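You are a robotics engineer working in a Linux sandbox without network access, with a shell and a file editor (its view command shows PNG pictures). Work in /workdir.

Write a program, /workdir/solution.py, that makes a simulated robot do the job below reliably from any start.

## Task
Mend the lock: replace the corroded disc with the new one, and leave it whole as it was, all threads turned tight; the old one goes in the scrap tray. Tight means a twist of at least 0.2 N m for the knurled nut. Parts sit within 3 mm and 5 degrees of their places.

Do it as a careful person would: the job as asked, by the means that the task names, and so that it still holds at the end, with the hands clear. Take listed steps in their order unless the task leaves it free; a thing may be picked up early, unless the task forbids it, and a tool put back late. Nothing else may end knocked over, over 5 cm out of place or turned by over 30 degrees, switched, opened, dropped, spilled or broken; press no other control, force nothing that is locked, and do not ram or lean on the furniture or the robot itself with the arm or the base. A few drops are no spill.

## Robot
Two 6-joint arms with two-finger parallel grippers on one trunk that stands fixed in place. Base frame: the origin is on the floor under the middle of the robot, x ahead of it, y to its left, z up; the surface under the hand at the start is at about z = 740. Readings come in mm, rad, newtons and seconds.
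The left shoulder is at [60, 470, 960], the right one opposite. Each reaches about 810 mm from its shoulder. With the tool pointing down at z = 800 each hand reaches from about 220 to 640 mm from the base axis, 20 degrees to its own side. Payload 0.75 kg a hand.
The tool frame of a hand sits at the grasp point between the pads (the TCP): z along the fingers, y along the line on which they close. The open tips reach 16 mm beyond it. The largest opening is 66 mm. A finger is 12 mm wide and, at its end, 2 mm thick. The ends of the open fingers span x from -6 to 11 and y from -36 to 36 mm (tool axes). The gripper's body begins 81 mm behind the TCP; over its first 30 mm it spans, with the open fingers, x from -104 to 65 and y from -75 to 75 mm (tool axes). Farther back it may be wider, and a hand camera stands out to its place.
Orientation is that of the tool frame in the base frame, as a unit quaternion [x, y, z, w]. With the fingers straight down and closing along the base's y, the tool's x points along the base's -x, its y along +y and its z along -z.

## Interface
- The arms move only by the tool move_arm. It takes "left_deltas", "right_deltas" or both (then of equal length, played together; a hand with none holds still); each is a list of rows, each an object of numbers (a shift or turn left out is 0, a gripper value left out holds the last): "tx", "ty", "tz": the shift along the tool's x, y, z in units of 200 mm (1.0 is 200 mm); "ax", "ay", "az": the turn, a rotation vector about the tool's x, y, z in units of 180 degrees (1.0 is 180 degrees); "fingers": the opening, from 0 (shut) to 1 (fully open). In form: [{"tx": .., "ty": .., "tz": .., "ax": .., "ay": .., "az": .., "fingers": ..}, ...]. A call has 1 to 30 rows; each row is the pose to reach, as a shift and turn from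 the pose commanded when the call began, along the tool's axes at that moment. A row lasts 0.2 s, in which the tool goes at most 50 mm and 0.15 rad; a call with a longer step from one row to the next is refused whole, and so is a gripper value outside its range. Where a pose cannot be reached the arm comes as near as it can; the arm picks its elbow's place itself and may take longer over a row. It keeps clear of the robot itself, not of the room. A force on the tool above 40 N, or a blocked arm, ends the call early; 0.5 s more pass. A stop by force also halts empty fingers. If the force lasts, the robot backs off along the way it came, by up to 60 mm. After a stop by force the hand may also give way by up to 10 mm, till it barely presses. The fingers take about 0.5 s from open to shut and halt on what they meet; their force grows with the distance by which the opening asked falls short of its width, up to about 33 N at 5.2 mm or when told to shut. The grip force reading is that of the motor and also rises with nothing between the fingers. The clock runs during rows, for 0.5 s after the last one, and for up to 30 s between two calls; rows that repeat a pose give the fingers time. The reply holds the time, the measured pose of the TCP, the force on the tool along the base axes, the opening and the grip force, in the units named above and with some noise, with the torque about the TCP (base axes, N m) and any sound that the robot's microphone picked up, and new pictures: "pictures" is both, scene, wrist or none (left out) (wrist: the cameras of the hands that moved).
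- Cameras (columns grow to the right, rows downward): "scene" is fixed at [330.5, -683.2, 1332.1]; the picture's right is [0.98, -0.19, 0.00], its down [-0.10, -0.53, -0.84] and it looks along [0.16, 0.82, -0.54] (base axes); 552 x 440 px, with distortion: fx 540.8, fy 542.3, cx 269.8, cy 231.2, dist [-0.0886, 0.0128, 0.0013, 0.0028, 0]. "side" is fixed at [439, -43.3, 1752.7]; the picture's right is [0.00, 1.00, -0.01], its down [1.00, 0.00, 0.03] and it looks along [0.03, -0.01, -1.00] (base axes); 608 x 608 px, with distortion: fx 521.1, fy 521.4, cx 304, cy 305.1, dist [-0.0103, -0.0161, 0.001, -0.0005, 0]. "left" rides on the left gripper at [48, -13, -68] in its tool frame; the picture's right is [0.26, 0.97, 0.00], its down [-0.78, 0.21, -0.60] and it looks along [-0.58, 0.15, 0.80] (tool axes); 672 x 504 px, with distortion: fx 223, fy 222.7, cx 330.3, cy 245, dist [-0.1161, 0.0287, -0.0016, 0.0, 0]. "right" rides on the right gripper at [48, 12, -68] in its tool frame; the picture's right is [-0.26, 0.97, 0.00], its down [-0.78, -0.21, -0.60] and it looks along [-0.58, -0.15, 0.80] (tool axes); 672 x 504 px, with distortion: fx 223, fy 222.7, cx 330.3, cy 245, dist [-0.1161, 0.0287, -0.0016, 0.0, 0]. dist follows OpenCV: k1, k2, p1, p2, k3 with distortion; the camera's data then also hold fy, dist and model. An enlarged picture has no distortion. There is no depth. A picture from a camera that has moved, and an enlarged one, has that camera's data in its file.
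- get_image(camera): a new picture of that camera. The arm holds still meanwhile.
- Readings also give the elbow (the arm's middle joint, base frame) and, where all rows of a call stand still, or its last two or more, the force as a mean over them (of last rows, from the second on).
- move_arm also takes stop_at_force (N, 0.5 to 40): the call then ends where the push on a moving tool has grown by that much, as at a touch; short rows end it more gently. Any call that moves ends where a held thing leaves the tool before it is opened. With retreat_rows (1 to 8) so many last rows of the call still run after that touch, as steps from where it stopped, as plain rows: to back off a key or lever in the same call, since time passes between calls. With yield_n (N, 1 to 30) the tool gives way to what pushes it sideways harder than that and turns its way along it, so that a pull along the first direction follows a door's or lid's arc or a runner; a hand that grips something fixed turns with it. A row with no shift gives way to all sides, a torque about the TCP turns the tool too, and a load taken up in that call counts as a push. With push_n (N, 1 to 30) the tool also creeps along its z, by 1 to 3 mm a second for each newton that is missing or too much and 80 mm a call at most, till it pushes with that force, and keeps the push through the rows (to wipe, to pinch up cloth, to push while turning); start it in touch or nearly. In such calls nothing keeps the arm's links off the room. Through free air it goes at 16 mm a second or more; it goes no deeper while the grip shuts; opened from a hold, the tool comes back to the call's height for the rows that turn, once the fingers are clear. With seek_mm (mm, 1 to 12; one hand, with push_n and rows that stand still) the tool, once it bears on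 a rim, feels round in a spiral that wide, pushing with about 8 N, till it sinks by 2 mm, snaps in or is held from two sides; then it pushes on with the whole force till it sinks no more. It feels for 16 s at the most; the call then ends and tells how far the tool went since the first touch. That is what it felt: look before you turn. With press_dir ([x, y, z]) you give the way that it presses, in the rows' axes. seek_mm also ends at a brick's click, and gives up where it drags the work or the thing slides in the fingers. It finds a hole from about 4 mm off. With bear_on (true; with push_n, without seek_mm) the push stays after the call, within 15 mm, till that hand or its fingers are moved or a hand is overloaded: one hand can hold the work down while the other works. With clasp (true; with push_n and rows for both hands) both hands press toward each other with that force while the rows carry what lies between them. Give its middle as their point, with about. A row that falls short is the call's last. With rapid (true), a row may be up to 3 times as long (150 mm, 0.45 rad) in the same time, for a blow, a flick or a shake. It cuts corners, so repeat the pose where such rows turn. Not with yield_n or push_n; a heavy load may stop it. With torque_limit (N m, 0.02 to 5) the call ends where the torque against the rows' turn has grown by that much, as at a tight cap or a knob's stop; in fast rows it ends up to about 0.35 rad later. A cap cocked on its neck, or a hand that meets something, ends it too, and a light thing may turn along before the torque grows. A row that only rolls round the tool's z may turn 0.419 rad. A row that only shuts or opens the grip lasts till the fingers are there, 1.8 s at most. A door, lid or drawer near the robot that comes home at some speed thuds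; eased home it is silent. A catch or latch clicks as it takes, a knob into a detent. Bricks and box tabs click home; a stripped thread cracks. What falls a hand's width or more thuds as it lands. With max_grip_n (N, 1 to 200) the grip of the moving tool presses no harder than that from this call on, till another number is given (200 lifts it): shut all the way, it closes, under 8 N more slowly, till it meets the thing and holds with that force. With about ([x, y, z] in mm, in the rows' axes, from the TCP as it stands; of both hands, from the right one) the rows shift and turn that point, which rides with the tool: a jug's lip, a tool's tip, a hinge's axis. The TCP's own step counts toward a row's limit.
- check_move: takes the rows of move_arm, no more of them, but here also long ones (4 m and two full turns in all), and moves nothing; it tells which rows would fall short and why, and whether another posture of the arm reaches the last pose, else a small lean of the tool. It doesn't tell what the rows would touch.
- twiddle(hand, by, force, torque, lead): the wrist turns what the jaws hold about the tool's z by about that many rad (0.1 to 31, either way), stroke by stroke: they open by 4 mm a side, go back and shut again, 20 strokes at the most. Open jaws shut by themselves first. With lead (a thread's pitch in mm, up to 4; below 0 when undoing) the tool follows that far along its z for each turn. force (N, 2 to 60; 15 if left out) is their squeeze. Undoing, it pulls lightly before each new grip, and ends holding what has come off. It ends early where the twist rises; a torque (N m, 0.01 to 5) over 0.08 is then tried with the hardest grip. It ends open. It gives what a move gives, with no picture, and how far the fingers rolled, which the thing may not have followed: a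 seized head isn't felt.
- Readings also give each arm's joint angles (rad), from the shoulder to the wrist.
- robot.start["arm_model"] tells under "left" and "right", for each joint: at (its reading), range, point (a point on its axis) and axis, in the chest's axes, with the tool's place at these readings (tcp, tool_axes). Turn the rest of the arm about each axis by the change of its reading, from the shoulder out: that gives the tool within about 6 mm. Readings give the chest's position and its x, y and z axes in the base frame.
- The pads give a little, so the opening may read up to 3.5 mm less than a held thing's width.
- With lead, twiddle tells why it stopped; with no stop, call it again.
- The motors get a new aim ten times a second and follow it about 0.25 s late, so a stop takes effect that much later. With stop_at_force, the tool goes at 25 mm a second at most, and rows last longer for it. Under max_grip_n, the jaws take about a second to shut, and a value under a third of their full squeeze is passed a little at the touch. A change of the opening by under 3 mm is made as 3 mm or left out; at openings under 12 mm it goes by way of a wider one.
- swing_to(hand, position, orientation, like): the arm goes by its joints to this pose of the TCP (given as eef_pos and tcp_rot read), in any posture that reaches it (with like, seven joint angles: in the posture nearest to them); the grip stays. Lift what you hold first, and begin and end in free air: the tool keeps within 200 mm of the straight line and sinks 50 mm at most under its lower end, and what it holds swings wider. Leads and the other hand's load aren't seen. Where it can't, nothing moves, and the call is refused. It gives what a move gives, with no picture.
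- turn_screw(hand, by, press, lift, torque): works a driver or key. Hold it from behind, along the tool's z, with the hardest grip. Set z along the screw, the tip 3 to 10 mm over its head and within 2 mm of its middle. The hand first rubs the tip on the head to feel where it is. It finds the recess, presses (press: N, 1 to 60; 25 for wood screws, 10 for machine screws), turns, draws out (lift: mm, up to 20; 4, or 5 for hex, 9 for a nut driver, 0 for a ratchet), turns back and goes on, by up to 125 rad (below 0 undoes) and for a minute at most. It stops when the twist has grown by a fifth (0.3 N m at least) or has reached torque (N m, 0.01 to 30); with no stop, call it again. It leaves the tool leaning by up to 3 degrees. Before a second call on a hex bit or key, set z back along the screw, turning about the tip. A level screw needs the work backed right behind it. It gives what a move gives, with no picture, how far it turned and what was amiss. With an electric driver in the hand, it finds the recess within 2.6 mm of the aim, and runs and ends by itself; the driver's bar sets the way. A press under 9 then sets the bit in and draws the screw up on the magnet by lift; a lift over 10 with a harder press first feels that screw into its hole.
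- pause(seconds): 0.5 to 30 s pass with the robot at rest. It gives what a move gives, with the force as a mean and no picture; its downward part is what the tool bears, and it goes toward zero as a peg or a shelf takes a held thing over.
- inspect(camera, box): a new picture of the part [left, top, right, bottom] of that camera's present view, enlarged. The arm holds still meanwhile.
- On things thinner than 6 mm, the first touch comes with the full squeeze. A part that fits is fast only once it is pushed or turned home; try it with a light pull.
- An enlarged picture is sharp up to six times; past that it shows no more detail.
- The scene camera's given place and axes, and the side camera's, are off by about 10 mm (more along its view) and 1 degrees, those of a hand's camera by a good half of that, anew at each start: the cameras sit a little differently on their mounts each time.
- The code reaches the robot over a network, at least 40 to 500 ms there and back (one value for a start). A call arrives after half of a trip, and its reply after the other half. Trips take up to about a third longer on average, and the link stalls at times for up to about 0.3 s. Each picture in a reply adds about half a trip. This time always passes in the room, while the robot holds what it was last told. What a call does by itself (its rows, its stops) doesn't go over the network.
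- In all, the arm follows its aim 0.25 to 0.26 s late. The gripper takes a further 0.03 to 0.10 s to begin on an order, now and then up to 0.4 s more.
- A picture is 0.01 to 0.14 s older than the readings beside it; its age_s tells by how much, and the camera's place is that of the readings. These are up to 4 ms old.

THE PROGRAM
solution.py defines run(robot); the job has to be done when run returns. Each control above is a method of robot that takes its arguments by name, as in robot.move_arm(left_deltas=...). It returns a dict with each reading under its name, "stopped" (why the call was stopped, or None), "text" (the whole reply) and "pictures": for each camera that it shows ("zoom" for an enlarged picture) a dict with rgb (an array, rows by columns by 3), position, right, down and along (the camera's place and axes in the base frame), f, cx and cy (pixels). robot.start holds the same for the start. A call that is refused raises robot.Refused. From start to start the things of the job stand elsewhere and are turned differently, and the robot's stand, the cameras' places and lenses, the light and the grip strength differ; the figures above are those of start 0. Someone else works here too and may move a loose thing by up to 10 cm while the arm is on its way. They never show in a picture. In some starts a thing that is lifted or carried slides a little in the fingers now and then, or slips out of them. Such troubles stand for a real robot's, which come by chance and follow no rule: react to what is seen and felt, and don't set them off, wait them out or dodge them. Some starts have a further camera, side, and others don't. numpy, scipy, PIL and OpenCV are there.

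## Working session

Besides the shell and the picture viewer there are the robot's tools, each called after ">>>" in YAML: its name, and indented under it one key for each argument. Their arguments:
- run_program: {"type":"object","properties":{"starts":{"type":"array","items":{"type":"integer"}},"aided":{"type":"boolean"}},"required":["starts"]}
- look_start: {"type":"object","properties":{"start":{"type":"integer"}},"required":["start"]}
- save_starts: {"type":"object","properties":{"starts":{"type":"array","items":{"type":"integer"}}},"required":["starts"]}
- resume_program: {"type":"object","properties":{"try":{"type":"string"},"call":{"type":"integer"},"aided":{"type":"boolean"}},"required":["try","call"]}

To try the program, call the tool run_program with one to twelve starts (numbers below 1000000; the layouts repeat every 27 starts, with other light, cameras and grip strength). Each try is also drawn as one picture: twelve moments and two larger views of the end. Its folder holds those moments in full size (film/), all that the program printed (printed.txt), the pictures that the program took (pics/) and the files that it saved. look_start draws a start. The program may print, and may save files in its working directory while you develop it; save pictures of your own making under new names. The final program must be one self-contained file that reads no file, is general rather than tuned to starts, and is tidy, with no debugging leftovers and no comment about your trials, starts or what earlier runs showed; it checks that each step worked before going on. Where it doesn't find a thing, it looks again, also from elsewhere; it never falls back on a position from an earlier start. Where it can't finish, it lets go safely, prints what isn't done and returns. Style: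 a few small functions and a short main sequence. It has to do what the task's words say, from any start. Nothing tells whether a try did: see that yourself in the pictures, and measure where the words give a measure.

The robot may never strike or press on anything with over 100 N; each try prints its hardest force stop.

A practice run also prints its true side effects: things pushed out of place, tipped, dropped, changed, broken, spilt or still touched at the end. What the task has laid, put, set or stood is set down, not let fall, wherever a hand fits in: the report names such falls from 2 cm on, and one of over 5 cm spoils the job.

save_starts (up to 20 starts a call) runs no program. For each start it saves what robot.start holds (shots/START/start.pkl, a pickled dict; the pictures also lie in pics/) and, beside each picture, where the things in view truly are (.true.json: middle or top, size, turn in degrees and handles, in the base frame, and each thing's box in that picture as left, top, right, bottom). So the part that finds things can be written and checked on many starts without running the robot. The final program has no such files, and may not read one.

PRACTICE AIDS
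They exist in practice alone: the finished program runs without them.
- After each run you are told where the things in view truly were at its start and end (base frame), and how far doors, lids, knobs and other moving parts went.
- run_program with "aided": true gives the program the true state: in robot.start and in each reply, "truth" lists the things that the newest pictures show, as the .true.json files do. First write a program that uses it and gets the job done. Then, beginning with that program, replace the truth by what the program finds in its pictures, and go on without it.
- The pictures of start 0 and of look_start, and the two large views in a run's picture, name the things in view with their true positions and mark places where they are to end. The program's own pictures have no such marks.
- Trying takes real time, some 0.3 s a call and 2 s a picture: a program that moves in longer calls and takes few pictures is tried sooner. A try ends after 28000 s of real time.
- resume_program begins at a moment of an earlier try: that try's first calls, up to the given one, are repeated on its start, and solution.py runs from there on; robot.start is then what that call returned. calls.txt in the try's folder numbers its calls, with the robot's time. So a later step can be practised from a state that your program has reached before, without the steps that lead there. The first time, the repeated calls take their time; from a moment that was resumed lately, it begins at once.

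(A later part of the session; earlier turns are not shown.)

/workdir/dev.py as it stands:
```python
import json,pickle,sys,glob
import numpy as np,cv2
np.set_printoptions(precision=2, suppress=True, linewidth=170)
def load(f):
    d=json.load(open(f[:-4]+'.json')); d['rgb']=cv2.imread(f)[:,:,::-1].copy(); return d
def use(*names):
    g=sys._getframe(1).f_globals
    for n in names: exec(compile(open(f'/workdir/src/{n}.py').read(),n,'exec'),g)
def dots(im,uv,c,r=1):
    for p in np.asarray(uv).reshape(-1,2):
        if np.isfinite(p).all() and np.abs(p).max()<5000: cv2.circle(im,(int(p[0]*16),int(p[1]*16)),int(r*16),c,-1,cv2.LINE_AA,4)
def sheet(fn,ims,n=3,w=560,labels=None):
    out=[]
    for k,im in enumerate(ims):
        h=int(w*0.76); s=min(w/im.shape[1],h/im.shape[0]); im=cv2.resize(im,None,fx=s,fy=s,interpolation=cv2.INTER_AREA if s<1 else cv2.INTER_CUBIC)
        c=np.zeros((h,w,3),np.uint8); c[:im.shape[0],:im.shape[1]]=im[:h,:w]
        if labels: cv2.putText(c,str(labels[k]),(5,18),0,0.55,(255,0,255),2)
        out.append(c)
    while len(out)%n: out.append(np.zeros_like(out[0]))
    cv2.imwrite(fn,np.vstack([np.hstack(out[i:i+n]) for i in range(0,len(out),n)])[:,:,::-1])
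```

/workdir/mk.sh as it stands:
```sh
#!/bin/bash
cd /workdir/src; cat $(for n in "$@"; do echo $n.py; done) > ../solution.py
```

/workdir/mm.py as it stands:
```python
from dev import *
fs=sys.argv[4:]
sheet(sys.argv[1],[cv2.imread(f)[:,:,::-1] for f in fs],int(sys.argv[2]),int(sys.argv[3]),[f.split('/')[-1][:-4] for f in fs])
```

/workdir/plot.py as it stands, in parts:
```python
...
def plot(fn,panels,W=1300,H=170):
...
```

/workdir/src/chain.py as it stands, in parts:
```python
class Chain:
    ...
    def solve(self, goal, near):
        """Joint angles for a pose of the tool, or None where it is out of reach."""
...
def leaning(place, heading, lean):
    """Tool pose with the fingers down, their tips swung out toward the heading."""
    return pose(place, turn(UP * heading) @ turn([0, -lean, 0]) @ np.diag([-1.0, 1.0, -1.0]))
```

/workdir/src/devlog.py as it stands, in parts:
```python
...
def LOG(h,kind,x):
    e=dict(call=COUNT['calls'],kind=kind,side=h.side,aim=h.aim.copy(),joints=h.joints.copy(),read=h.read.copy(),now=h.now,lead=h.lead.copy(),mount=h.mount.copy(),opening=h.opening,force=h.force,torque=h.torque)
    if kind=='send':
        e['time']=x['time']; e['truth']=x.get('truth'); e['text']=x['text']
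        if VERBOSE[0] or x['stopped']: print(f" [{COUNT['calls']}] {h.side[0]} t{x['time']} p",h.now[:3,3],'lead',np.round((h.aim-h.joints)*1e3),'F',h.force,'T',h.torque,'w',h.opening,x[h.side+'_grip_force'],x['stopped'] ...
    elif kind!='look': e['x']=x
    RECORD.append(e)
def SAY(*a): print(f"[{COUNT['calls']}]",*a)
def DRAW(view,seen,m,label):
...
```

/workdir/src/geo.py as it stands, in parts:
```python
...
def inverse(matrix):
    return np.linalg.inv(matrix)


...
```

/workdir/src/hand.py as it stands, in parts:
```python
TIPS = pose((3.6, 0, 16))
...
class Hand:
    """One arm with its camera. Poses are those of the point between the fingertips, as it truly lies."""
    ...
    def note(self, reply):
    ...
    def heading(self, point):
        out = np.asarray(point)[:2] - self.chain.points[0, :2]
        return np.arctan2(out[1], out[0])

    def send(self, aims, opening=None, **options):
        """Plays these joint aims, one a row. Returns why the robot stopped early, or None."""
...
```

```bash
cd /workdir; python3 - <<'E'
s=open('src/devlog.py').read()
s=s.replace("def SAY(*a): print(f\"[{COUNT['calls']}]\",*a)","OUT=open('dev.txt','w')\ndef SAY(*a): print(f\"[{COUNT['calls']}]\",*a,file=OUT,flush=True)")
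s=s.replace("x['stopped'] or '')","x['stopped'] or '',file=OUT,flush=True)")
open('src/devlog.py','w').write(s)
E
cat > src/e9.py <<'E'
def main(robot):
    L=Hand(robot,'left'); k=int(abs(robot.start['left_eef_pos'][0])*10)
    j={3193:1,4348:2,3487:4,3951:3,3422:0,4358:1,4450:2,3686:4}[k]; step={3193:2,4348:1,3487:1,3951:1,3422:0.7,4358:4,4450:3,3686:3}[k]/1000
    p=np.array([467,49,880]); G=leaning(p,L.heading(p),0.25); T=G@inverse(TIPS)
    r=robot.swing_to(hand='left',position=T[:3,3].tolist(),orientation=Rotation.from_matrix(T[:3,:3]).as_quat().tolist()); L.note(r); L.aim=L.chain.solve(G,L.joints)
    SAY('joint',j,'step',step,'lead',(L.aim-L.joints)*1e3, r['time'])
    for i in range(8): L.note(robot.pause(seconds=1.0)); SAY('pause',(L.aim-L.joints)*1e3)
    q0=L.joints.copy(); a0=L.aim.copy(); n=30 if step<0.0025 else 15
    for s in [1]*n+[-1]*(2*n)+[1]*n:
        a=L.aim.copy(); a[j]+=s*step; L.send([a]); SAY(f'{(a-a0)[j]*1e3:6.1f}',np.round((L.joints-q0)*1e3,1),'lead',round((a-L.joints)[j]*1e3,1),L.force,L.torque)
E
./mk.sh geo edges marks chain hand devlog e0 e9
```

```text
(no output)
```

>>> run_program:
  starts: [0,1,2,3,4,5,6,7]

```text
start 0: the program ran to its end; ended at 136 s after 129 calls; force stops 0; side effects: none; picture: runs/014_start0/film.png
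truly, at the start (base frame, mm): disc middle [322.0, 194.0, 746.0], turned -169.0 degrees; lock cover middle [467.0, 22.0, 781.0], turned -90.0 degrees; knurled nut middle [467.0, -52.0, 797.0], turned -90.0 degrees; lock knob middle [467.0, 95.0, 799.0], turned -90.0 degrees; lock knob middle [467.0, 49.0, 799.0], turned -90.0 degrees; lock knob middle [467.0, 3.0, 799.0], turned -90.0 degrees; scrap top [553.0, 272.0, 744.0], turned -88.0 degrees; scrap tray middle [553.0, 272.0, 751.0], turned -88.0 degrees; leaflet middle [678.0, -100.0, 873.0], turned -75.0 degrees
truly, at the end (base frame, mm): disc middle [322.0, 194.0, 746.0], turned -169.0 degrees; lock cover middle [467.0, 22.0, 781.0], turned -90.0 degrees; knurled nut middle [467.0, -52.0, 797.0], turned -90.0 degrees; lock knob middle [467.0, 95.0, 799.0], turned -90.0 degrees; lock knob middle [467.0, 49.0, 799.0], turned -90.0 degrees; lock knob middle [467.0, 3.0, 799.0], turned -90.0 degrees; scrap top [553.0, 272.0, 744.0], turned -88.0 degrees; leaflet middle [678.0, -100.0, 873.0], turned -75.0 degrees; scrap tray middle [553.0, 272.0, 751.0], turned -88.0 degrees

start 1: the program ran to its end; ended at 126 s after 129 calls; force stops 0; side effects: none; picture: runs/014_start1/film.png
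truly, at the start (base frame, mm): disc middle [277.0, -110.0, 746.0], turned -108.0 degrees; lock cover middle [467.0, 72.0, 781.0], turned -90.0 degrees; knurled nut middle [467.0, -2.0, 797.0], turned -90.0 degrees; lock knob middle [467.0, 144.0, 799.0], turned -90.0 degrees; lock knob middle [467.0, 98.0, 799.0], turned -90.0 degrees; lock knob middle [467.0, 53.0, 799.0], turned -90.0 degrees; scrap top [411.0, 363.0, 744.0], turned -109.0 degrees; scrap tray middle [411.0, 363.0, 751.0], turned -109.0 degrees; leaflet middle [746.0, 110.0, 873.0], turned -87.0 degrees
truly, at the end (base frame, mm): disc middle [277.0, -110.0, 746.0], turned -108.0 degrees; lock cover middle [467.0, 72.0, 781.0], turned -90.0 degrees; knurled nut middle [467.0, -2.0, 797.0], turned -90.0 degrees; lock knob middle [467.0, 144.0, 799.0], turned -90.0 degrees; lock knob middle [467.0, 98.0, 799.0], turned -90.0 degrees; lock knob middle [467.0, 53.0, 799.0], turned -90.0 degrees; scrap top [411.0, 363.0, 744.0], turned -109.0 degrees; leaflet middle [746.0, 110.0, 873.0], turned -87.0 degrees; scrap tray middle [411.0, 363.0, 751.0], turned -109.0 degrees

start 2: the program ran to its end; ended at 112 s after 129 calls; force stops 0; side effects: none; picture: runs/014_start2/film.png
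truly, at the start (base frame, mm): disc middle [517.0, -255.0, 746.0], turned 178.0 degrees; lock cover middle [467.0, 23.0, 781.0], turned -90.0 degrees; knurled nut middle [467.0, -51.0, 797.0], turned -90.0 degrees; lock knob middle [467.0, 95.0, 799.0], turned -90.0 degrees; lock knob middle [467.0, 49.0, 799.0], turned -90.0 degrees; lock knob middle [467.0, 3.0, 799.0], turned -90.0 degrees; scrap top [387.0, 233.0, 744.0], turned -61.0 degrees; scrap tray middle [387.0, 233.0, 751.0], turned -61.0 degrees; leaflet middle [719.0, 52.0, 873.0], turned -108.0 degrees
truly, at the end (base frame, mm): disc middle [517.0, -255.0, 746.0], turned 178.0 degrees; lock cover middle [467.0, 23.0, 781.0], turned -90.0 degrees; knurled nut middle [467.0, -51.0, 797.0], turned -90.0 degrees; lock knob middle [467.0, 95.0, 799.0], turned -90.0 degrees; lock knob middle [467.0, 49.0, 799.0], turned -90.0 degrees; lock knob middle [467.0, 3.0, 799.0], turned -90.0 degrees; scrap top [387.0, 233.0, 744.0], turned -61.0 degrees; scrap tray middle [387.0, 233.0, 751.0], turned -61.0 degrees; leaflet middle [719.0, 52.0, 873.0], turned -108.0 degrees

start 3: the program ran to its end; ended at 167 s after 129 calls; force stops 0; side effects: none; picture: runs/014_start3/film.png
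truly, at the start (base frame, mm): disc middle [401.0, -229.0, 746.0], turned 157.0 degrees; lock cover middle [467.0, 22.0, 781.0], turned -90.0 degrees; knurled nut middle [467.0, -52.0, 797.0], turned -90.0 degrees; lock knob middle [467.0, 95.0, 799.0], turned -90.0 degrees; lock knob middle [467.0, 49.0, 799.0], turned -90.0 degrees; lock knob middle [467.0, 3.0, 799.0], turned -90.0 degrees; scrap top [512.0, 274.0, 744.0], turned -52.0 degrees; scrap tray middle [512.0, 274.0, 751.0], turned -52.0 degrees; leaflet middle [780.0, -88.0, 873.0], turned -99.0 degrees
truly, at the end (base frame, mm): disc middle [401.0, -229.0, 746.0], turned 157.0 degrees; lock cover middle [467.0, 22.0, 781.0], turned -90.0 degrees; knurled nut middle [467.0, -52.0, 797.0], turned -90.0 degrees; lock knob middle [467.0, 95.0, 799.0], turned -90.0 degrees; lock knob middle [467.0, 49.0, 799.0], turned -90.0 degrees; lock knob middle [467.0, 3.0, 799.0], turned -90.0 degrees; scrap top [512.0, 274.0, 744.0], turned -52.0 degrees; scrap tray middle [512.0, 274.0, 751.0], turned -52.0 degrees; leaflet middle [780.0, -88.0, 873.0], turned -99.0 degrees

start 4: the program ran to its end; ended at 121 s after 129 calls; force stops 0; side effects: none; picture: runs/014_start4/film.png
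truly, at the start (base frame, mm): disc middle [294.0, -137.0, 746.0], turned -87.0 degrees; lock cover middle [467.0, 22.0, 781.0], turned -90.0 degrees; knurled nut middle [467.0, -52.0, 797.0], turned -90.0 degrees; lock knob middle [467.0, 95.0, 799.0], turned -90.0 degrees; lock knob middle [467.0, 49.0, 799.0], turned -90.0 degrees; lock knob middle [467.0, 3.0, 799.0], turned -90.0 degrees; scrap top [474.0, 341.0, 744.0], turned -120.0 degrees; scrap tray middle [474.0, 341.0, 751.0], turned -120.0 degrees
truly, at the end (base frame, mm): disc middle [294.0, -137.0, 746.0], turned -87.0 degrees; lock cover middle [467.0, 22.0, 781.0], turned -90.0 degrees; knurled nut middle [467.0, -52.0, 797.0], turned -90.0 degrees; lock knob middle [467.0, 95.0, 799.0], turned -90.0 degrees; lock knob middle [467.0, 49.0, 799.0], turned -90.0 degrees; lock knob middle [467.0, 3.0, 799.0], turned -90.0 degrees; scrap top [474.0, 341.0, 744.0], turned -120.0 degrees; leaflet middle [777.0, 49.0, 873.0], turned -70.0 degrees; scrap tray middle [474.0, 341.0, 751.0], turned -120.0 degrees

start 5: the program ran to its end; ended at 62 s after 69 calls; force stops 0; side effects: none; picture: runs/014_start5/film.png
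truly, at the start (base frame, mm): disc middle [553.0, 17.0, 746.0], turned -146.0 degrees; lock cover middle [467.0, 22.0, 781.0], turned -90.0 degrees; knurled nut middle [467.0, -52.0, 797.0], turned -90.0 degrees; lock knob middle [467.0, 95.0, 799.0], turned -90.0 degrees; lock knob middle [467.0, 49.0, 799.0], turned -90.0 degrees; lock knob middle [467.0, 3.0, 799.0], turned -90.0 degrees; scrap top [411.0, 283.0, 744.0], turned -126.0 degrees; scrap tray middle [411.0, 283.0, 751.0], turned -126.0 degrees
truly, at the end (base frame, mm): disc middle [553.0, 17.0, 746.0], turned -146.0 degrees; lock cover middle [467.0, 22.0, 781.0], turned -90.0 degrees; knurled nut middle [467.0, -52.0, 797.0], turned -90.0 degrees; lock knob middle [467.0, 95.0, 799.0], turned -90.0 degrees; lock knob middle [467.0, 49.0, 799.0], turned -90.0 degrees; lock knob middle [467.0, 3.0, 799.0], turned -90.0 degrees; scrap top [411.0, 283.0, 744.0], turned -126.0 degrees; scrap tray middle [411.0, 283.0, 751.0], turned -126.0 degrees; leaflet middle [745.0, 18.0, 873.0], turned -107.0 degrees

start 6: the program ran to its end; ended at 78 s after 69 calls; force stops 0; side effects: none; picture: runs/014_start6/film.png
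truly, at the start (base frame, mm): disc middle [329.0, -19.0, 746.0], turned -92.0 degrees; lock cover middle [467.0, 72.0, 781.0], turned -90.0 degrees; knurled nut middle [467.0, -2.0, 797.0], turned -90.0 degrees; lock knob middle [467.0, 144.0, 799.0], turned -90.0 degrees; lock knob middle [467.0, 98.0, 799.0], turned -90.0 degrees; lock knob middle [467.0, 53.0, 799.0], turned -90.0 degrees; scrap top [413.0, 360.0, 744.0], turned -115.0 degrees; scrap tray middle [413.0, 360.0, 751.0], turned -115.0 degrees
truly, at the end (base frame, mm): disc middle [329.0, -19.0, 746.0], turned -92.0 degrees; lock cover middle [467.0, 72.0, 781.0], turned -90.0 degrees; knurled nut middle [467.0, -2.0, 797.0], turned -90.0 degrees; lock knob middle [467.0, 144.0, 799.0], turned -90.0 degrees; lock knob middle [467.0, 98.0, 799.0], turned -90.0 degrees; lock knob middle [467.0, 53.0, 799.0], turned -90.0 degrees; scrap top [413.0, 360.0, 744.0], turned -115.0 degrees; scrap tray middle [413.0, 360.0, 751.0], turned -115.0 degrees; leaflet middle [808.0, -1.0, 873.0], turned -85.0 degrees

start 7: the program ran to its end; ended at 60 s after 69 calls; force stops 0; side effects: none; picture: runs/014_start7/film.png
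truly, at the start (base frame, mm): disc middle [458.0, -182.0, 746.0], turned -117.0 degrees; lock cover middle [467.0, 22.0, 781.0], turned -90.0 degrees; knurled nut middle [467.0, -52.0, 797.0], turned -90.0 degrees; lock knob middle [467.0, 95.0, 799.0], turned -90.0 degrees; lock knob middle [467.0, 49.0, 799.0], turned -90.0 degrees; lock knob middle [467.0, 3.0, 799.0], turned -90.0 degrees; scrap top [440.0, 276.0, 744.0], turned -55.0 degrees; scrap tray middle [440.0, 276.0, 751.0], turned -55.0 degrees; leaflet middle [750.0, 49.0, 873.0], turned -94.0 degrees
truly, at the end (base frame, mm): disc middle [458.0, -182.0, 746.0], turned -117.0 degrees; lock cover middle [467.0, 22.0, 781.0], turned -90.0 degrees; knurled nut middle [467.0, -52.0, 797.0], turned -90.0 degrees; lock knob middle [467.0, 95.0, 799.0], turned -90.0 degrees; lock knob middle [467.0, 49.0, 799.0], turned -90.0 degrees; lock knob middle [467.0, 3.0, 799.0], turned -90.0 degrees; scrap top [440.0, 276.0, 744.0], turned -55.0 degrees; scrap tray middle [440.0, 276.0, 751.0], turned -55.0 degrees; leaflet middle [750.0, 49.0, 873.0], turned -94.0 degrees
```

```bash
cd /workdir; for s in 0 1 2 3 4 5 6 7; do head -9 runs/014_start$s/dev.txt | sed -n '1p;2p;4p;9p'; done; cat plot.py | head -30
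```

```text
[1] joint 1 step 0.002 lead [ -1.44  -2.53 -20.08  -2.65  -4.03  -5.01] 1.6
[2] pause [ -0.71  -5.26 -15.77  -3.68  -1.15   0.55]
[4] pause [ -1.18  -6.4  -11.6   -2.47  -2.26  -2.18]
[9] pause [  0.02  -7.95 -11.56  -3.94   1.85  -0.49]
[1] joint 2 step 0.001 lead [  3.72  -3.18 -16.72  -1.57  -7.42  -2.42] 1.5
[2] pause [  2.41  -6.71 -11.24  -0.4   -7.55  -4.12]
[4] pause [  2.42  -7.28 -10.26  -1.56  -5.36  -3.73]
[9] pause [ 1.47 -9.81 -7.64 -0.79 -3.5  -2.29]
[1] joint 4 step 0.001 lead [  3.08   0.21 -27.12   2.41   2.55  -5.65] 1.5
[2] pause [  1.91  -5.36 -17.91   3.56   0.73  -7.19]
[4] pause [  1.87  -5.43 -16.8    2.18   2.22  -4.92]
[9] pause [  0.55  -8.57 -12.72   3.38   3.09  -6.63]
[1] joint 3 step 0.001 lead [  3.4   -3.17 -20.71   0.21  -4.32  -1.1 ] 1.8
[2] pause [  3.27  -5.69 -17.2   -1.25  -2.58   1.88]
[4] pause [  2.48  -7.56 -13.04  -0.2   -3.04   0.75]
[9] pause [  1.29 -10.66 -10.03   0.96  -1.12  -0.81]
[1] joint 0 step 0.0007 lead [  1.98  -3.73 -18.63   1.68  -3.92  -4.98] 1.7
[2] pause [  1.25  -6.1  -14.15   3.35  -2.46  -4.39]
[4] pause [ 1.   -8.39 -9.63  3.41 -4.69 -4.65]
[9] pause [  0.74 -10.64  -6.62   1.98  -2.72  -1.82]
[1] joint 1 step 0.004 lead [  2.96  -6.79 -14.29  -1.87  -8.2   -5.96] 1.5
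[2] pause [ 2.57 -9.65 -9.12 -3.25 -7.78 -3.28]
[4] pause [  1.7  -11.06  -6.5   -1.95  -7.08  -6.42]
[9] pause [  0.98 -13.48  -3.01  -1.14  -6.4   -5.54]
[1] joint 2 step 0.003 lead [  0.75  -3.45 -17.98   4.05  -5.63  -7.21] 1.6
[2] pause [  0.3   -6.46 -15.88   3.64  -0.38  -5.67]
[4] pause [ -0.2   -7.67 -13.3    4.54   0.29  -5.68]
[9] pause [  0.24 -10.49  -9.95   2.4    0.55  -4.55]
[1] joint 4 step 0.003 lead [  1.59  -4.69 -14.77   2.92  -9.43  -5.76] 1.4
[2] pause [  1.32  -5.52 -13.24   2.69  -5.69  -5.96]
[4] pause [  0.2   -6.77 -10.87   3.6   -5.07  -5.51]
[9] pause [  0.79 -10.9   -4.47   1.44  -6.57  -4.23]
import numpy as np,cv2
def plot(fn,panels,W=1300,H=170):
    out=[]
    for title,series in panels:
        im=np.full((H,W,3),255,np.uint8); lo=min(np.min(s) for s in series); hi=max(np.max(s) for s in series)+1e-9
        n=max(len(s) for s in series)
        for k in range(0,n,10): x=int(50+k*(W-60)/max(n-1,1)); cv2.line(im,(x,0),(x,H),(230,230,230)); cv2.putText(im,str(k),(x,H-2),0,0.3,(0,0,0))
        for s,c in zip(series,[(255,0,0),(0,120,255),(0,160,0),(0,0,200),(150,0,150),(0,0,0)]):
            P=np.c_[50+np.arange(len(s))*(W-60)/max(n-1,1),H-12-(np.array(s)-lo)/(hi-lo)*(H-24)].astype(np.int32)
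            cv2.polylines(im,[P],False,c,1,cv2.LINE_AA)
            for p in P: cv2.circle(im,tuple(int(v) for v in p),2,c,-1)
        cv2.putText(im,f'{hi:.1f}',(0,14),0,0.4,(0,0,0));cv2.putText(im,f'{lo:.1f}',(0,H-10),0,0.4,(0,0,0));cv2.putText(im,title,(0,H//2),0,0.45,(0,0,0))
        cv2.line(im,(0,H-1),(W,H-1),(0,0,0)); out.append(im)
    cv2.imwrite(fn,np.vstack(out))
```

```bash
cd /workdir; python3 - <<'E'
import re,numpy as np
from plot import plot
P=[]
for s in (0,5,1,6,2,7,3,4):
    L=open(f'runs/014_start{s}/dev.txt').read().split('\n'); j=int(L[0].split()[2])
    R=np.array([[float(x) for x in re.findall(r'-?\d+\.?\d*',l.split(']',1)[1])] for l in L[9:] if l])
    P.append((f'j{j}',[R[:,0],R[:,1+j]]+[R[:,1+k] for k in range(5) if k!=j][:4]))
plot('v/a.png',P,1500,230)
E
```

```text
(no output)
```

View /workdir/v/a.png

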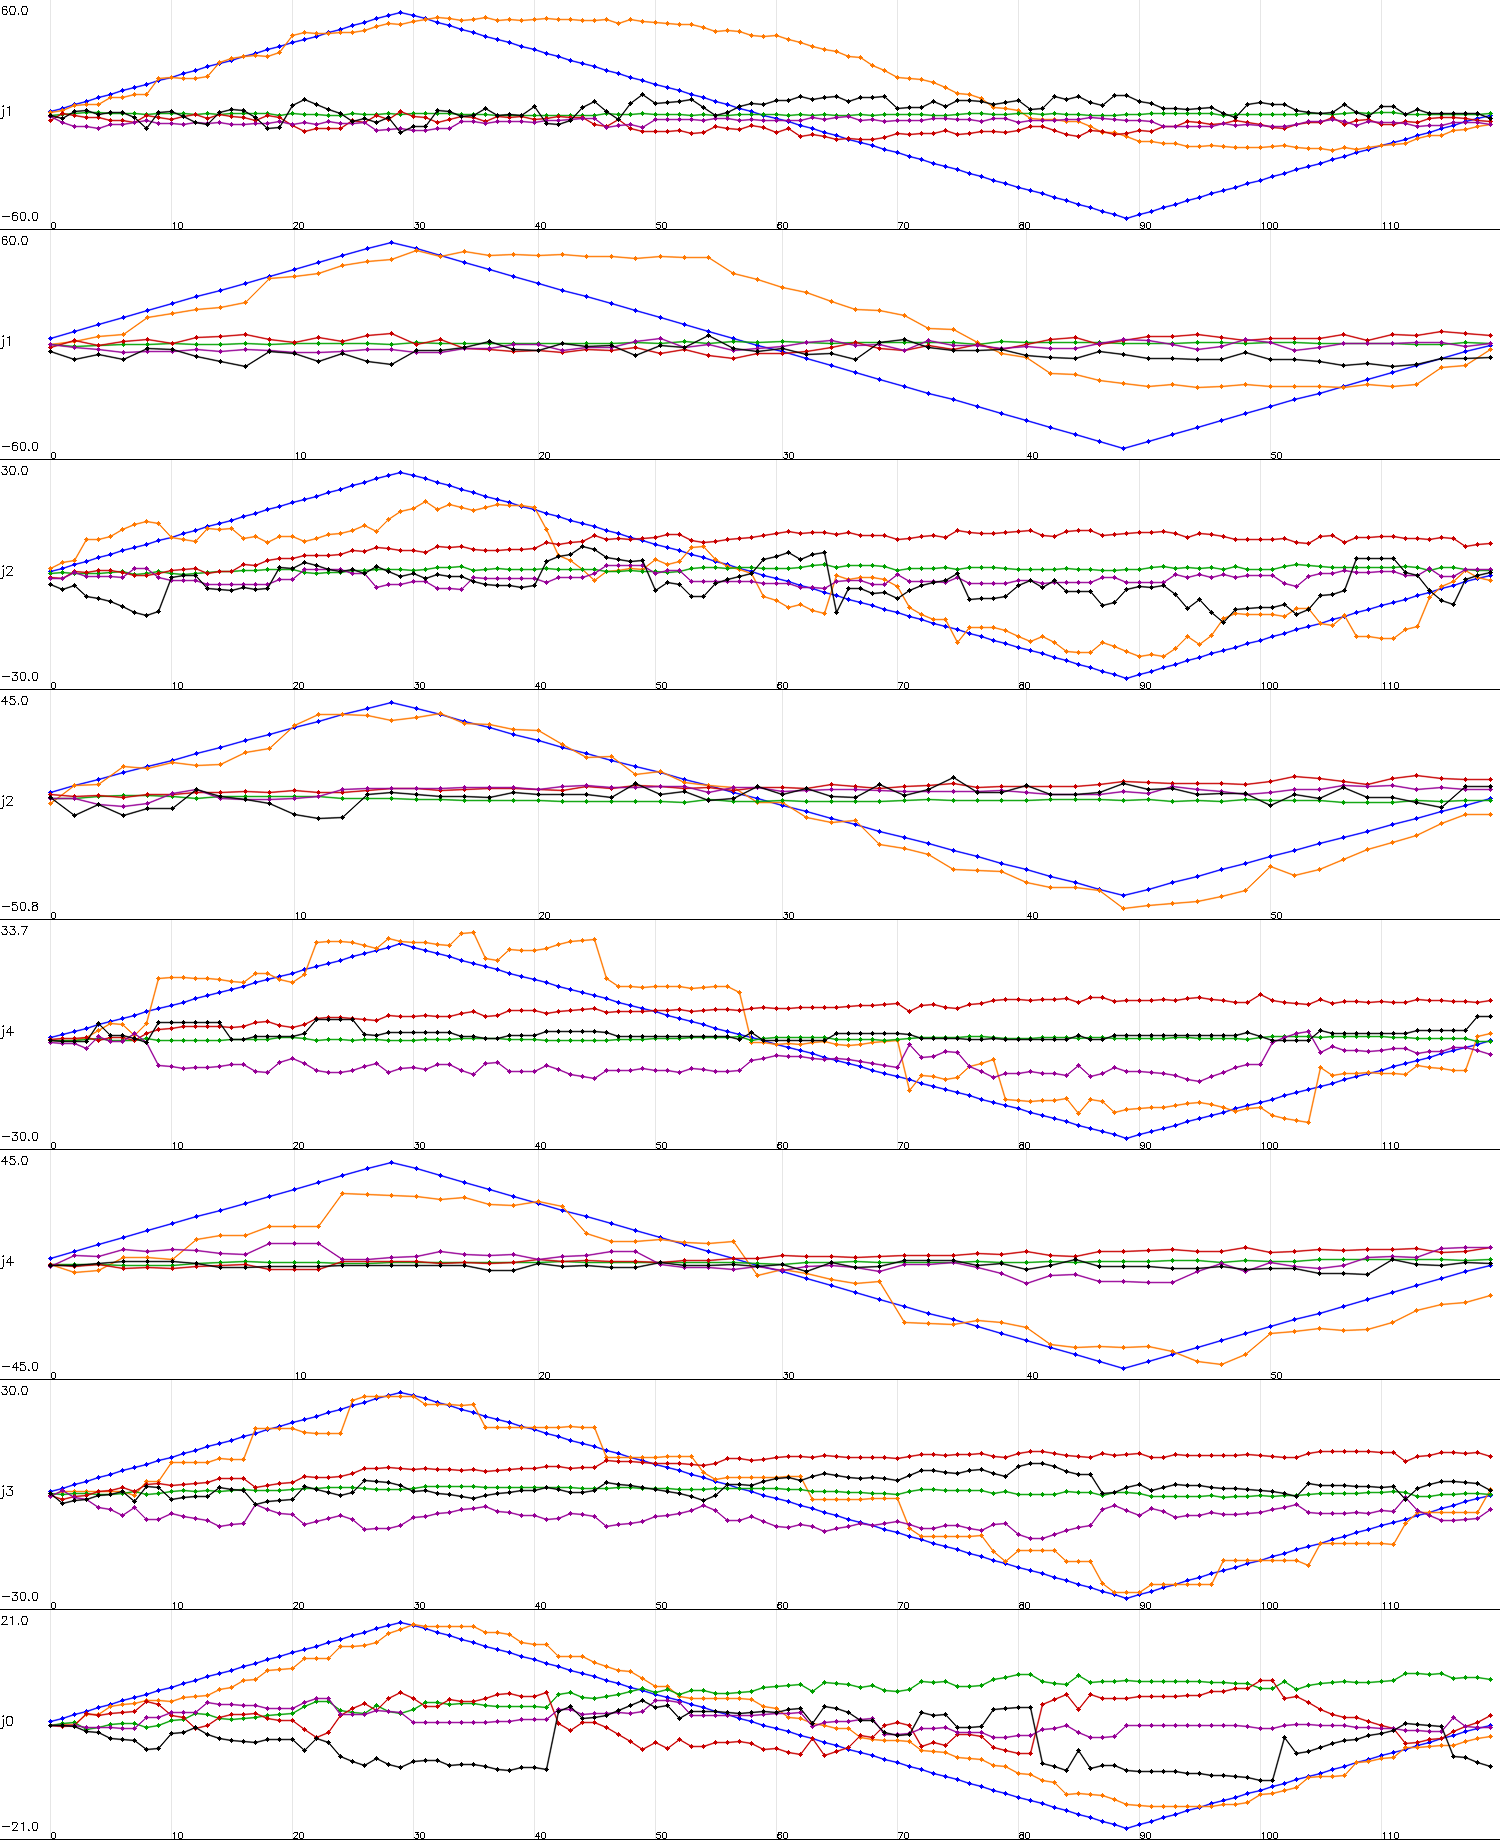

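```bash
cd /workdir; F=""; for s in 5 7 19 22; do d=runs/013_start$s/pics; F="$F $(ls $d/*_left.png | tail -1) $(ls $d/*_right.png | tail -1) $(ls $d/*zoom.png | tail -2)"; done; python3 mm.py v/a.png 4 480 $F
```

```text
(no output)
```

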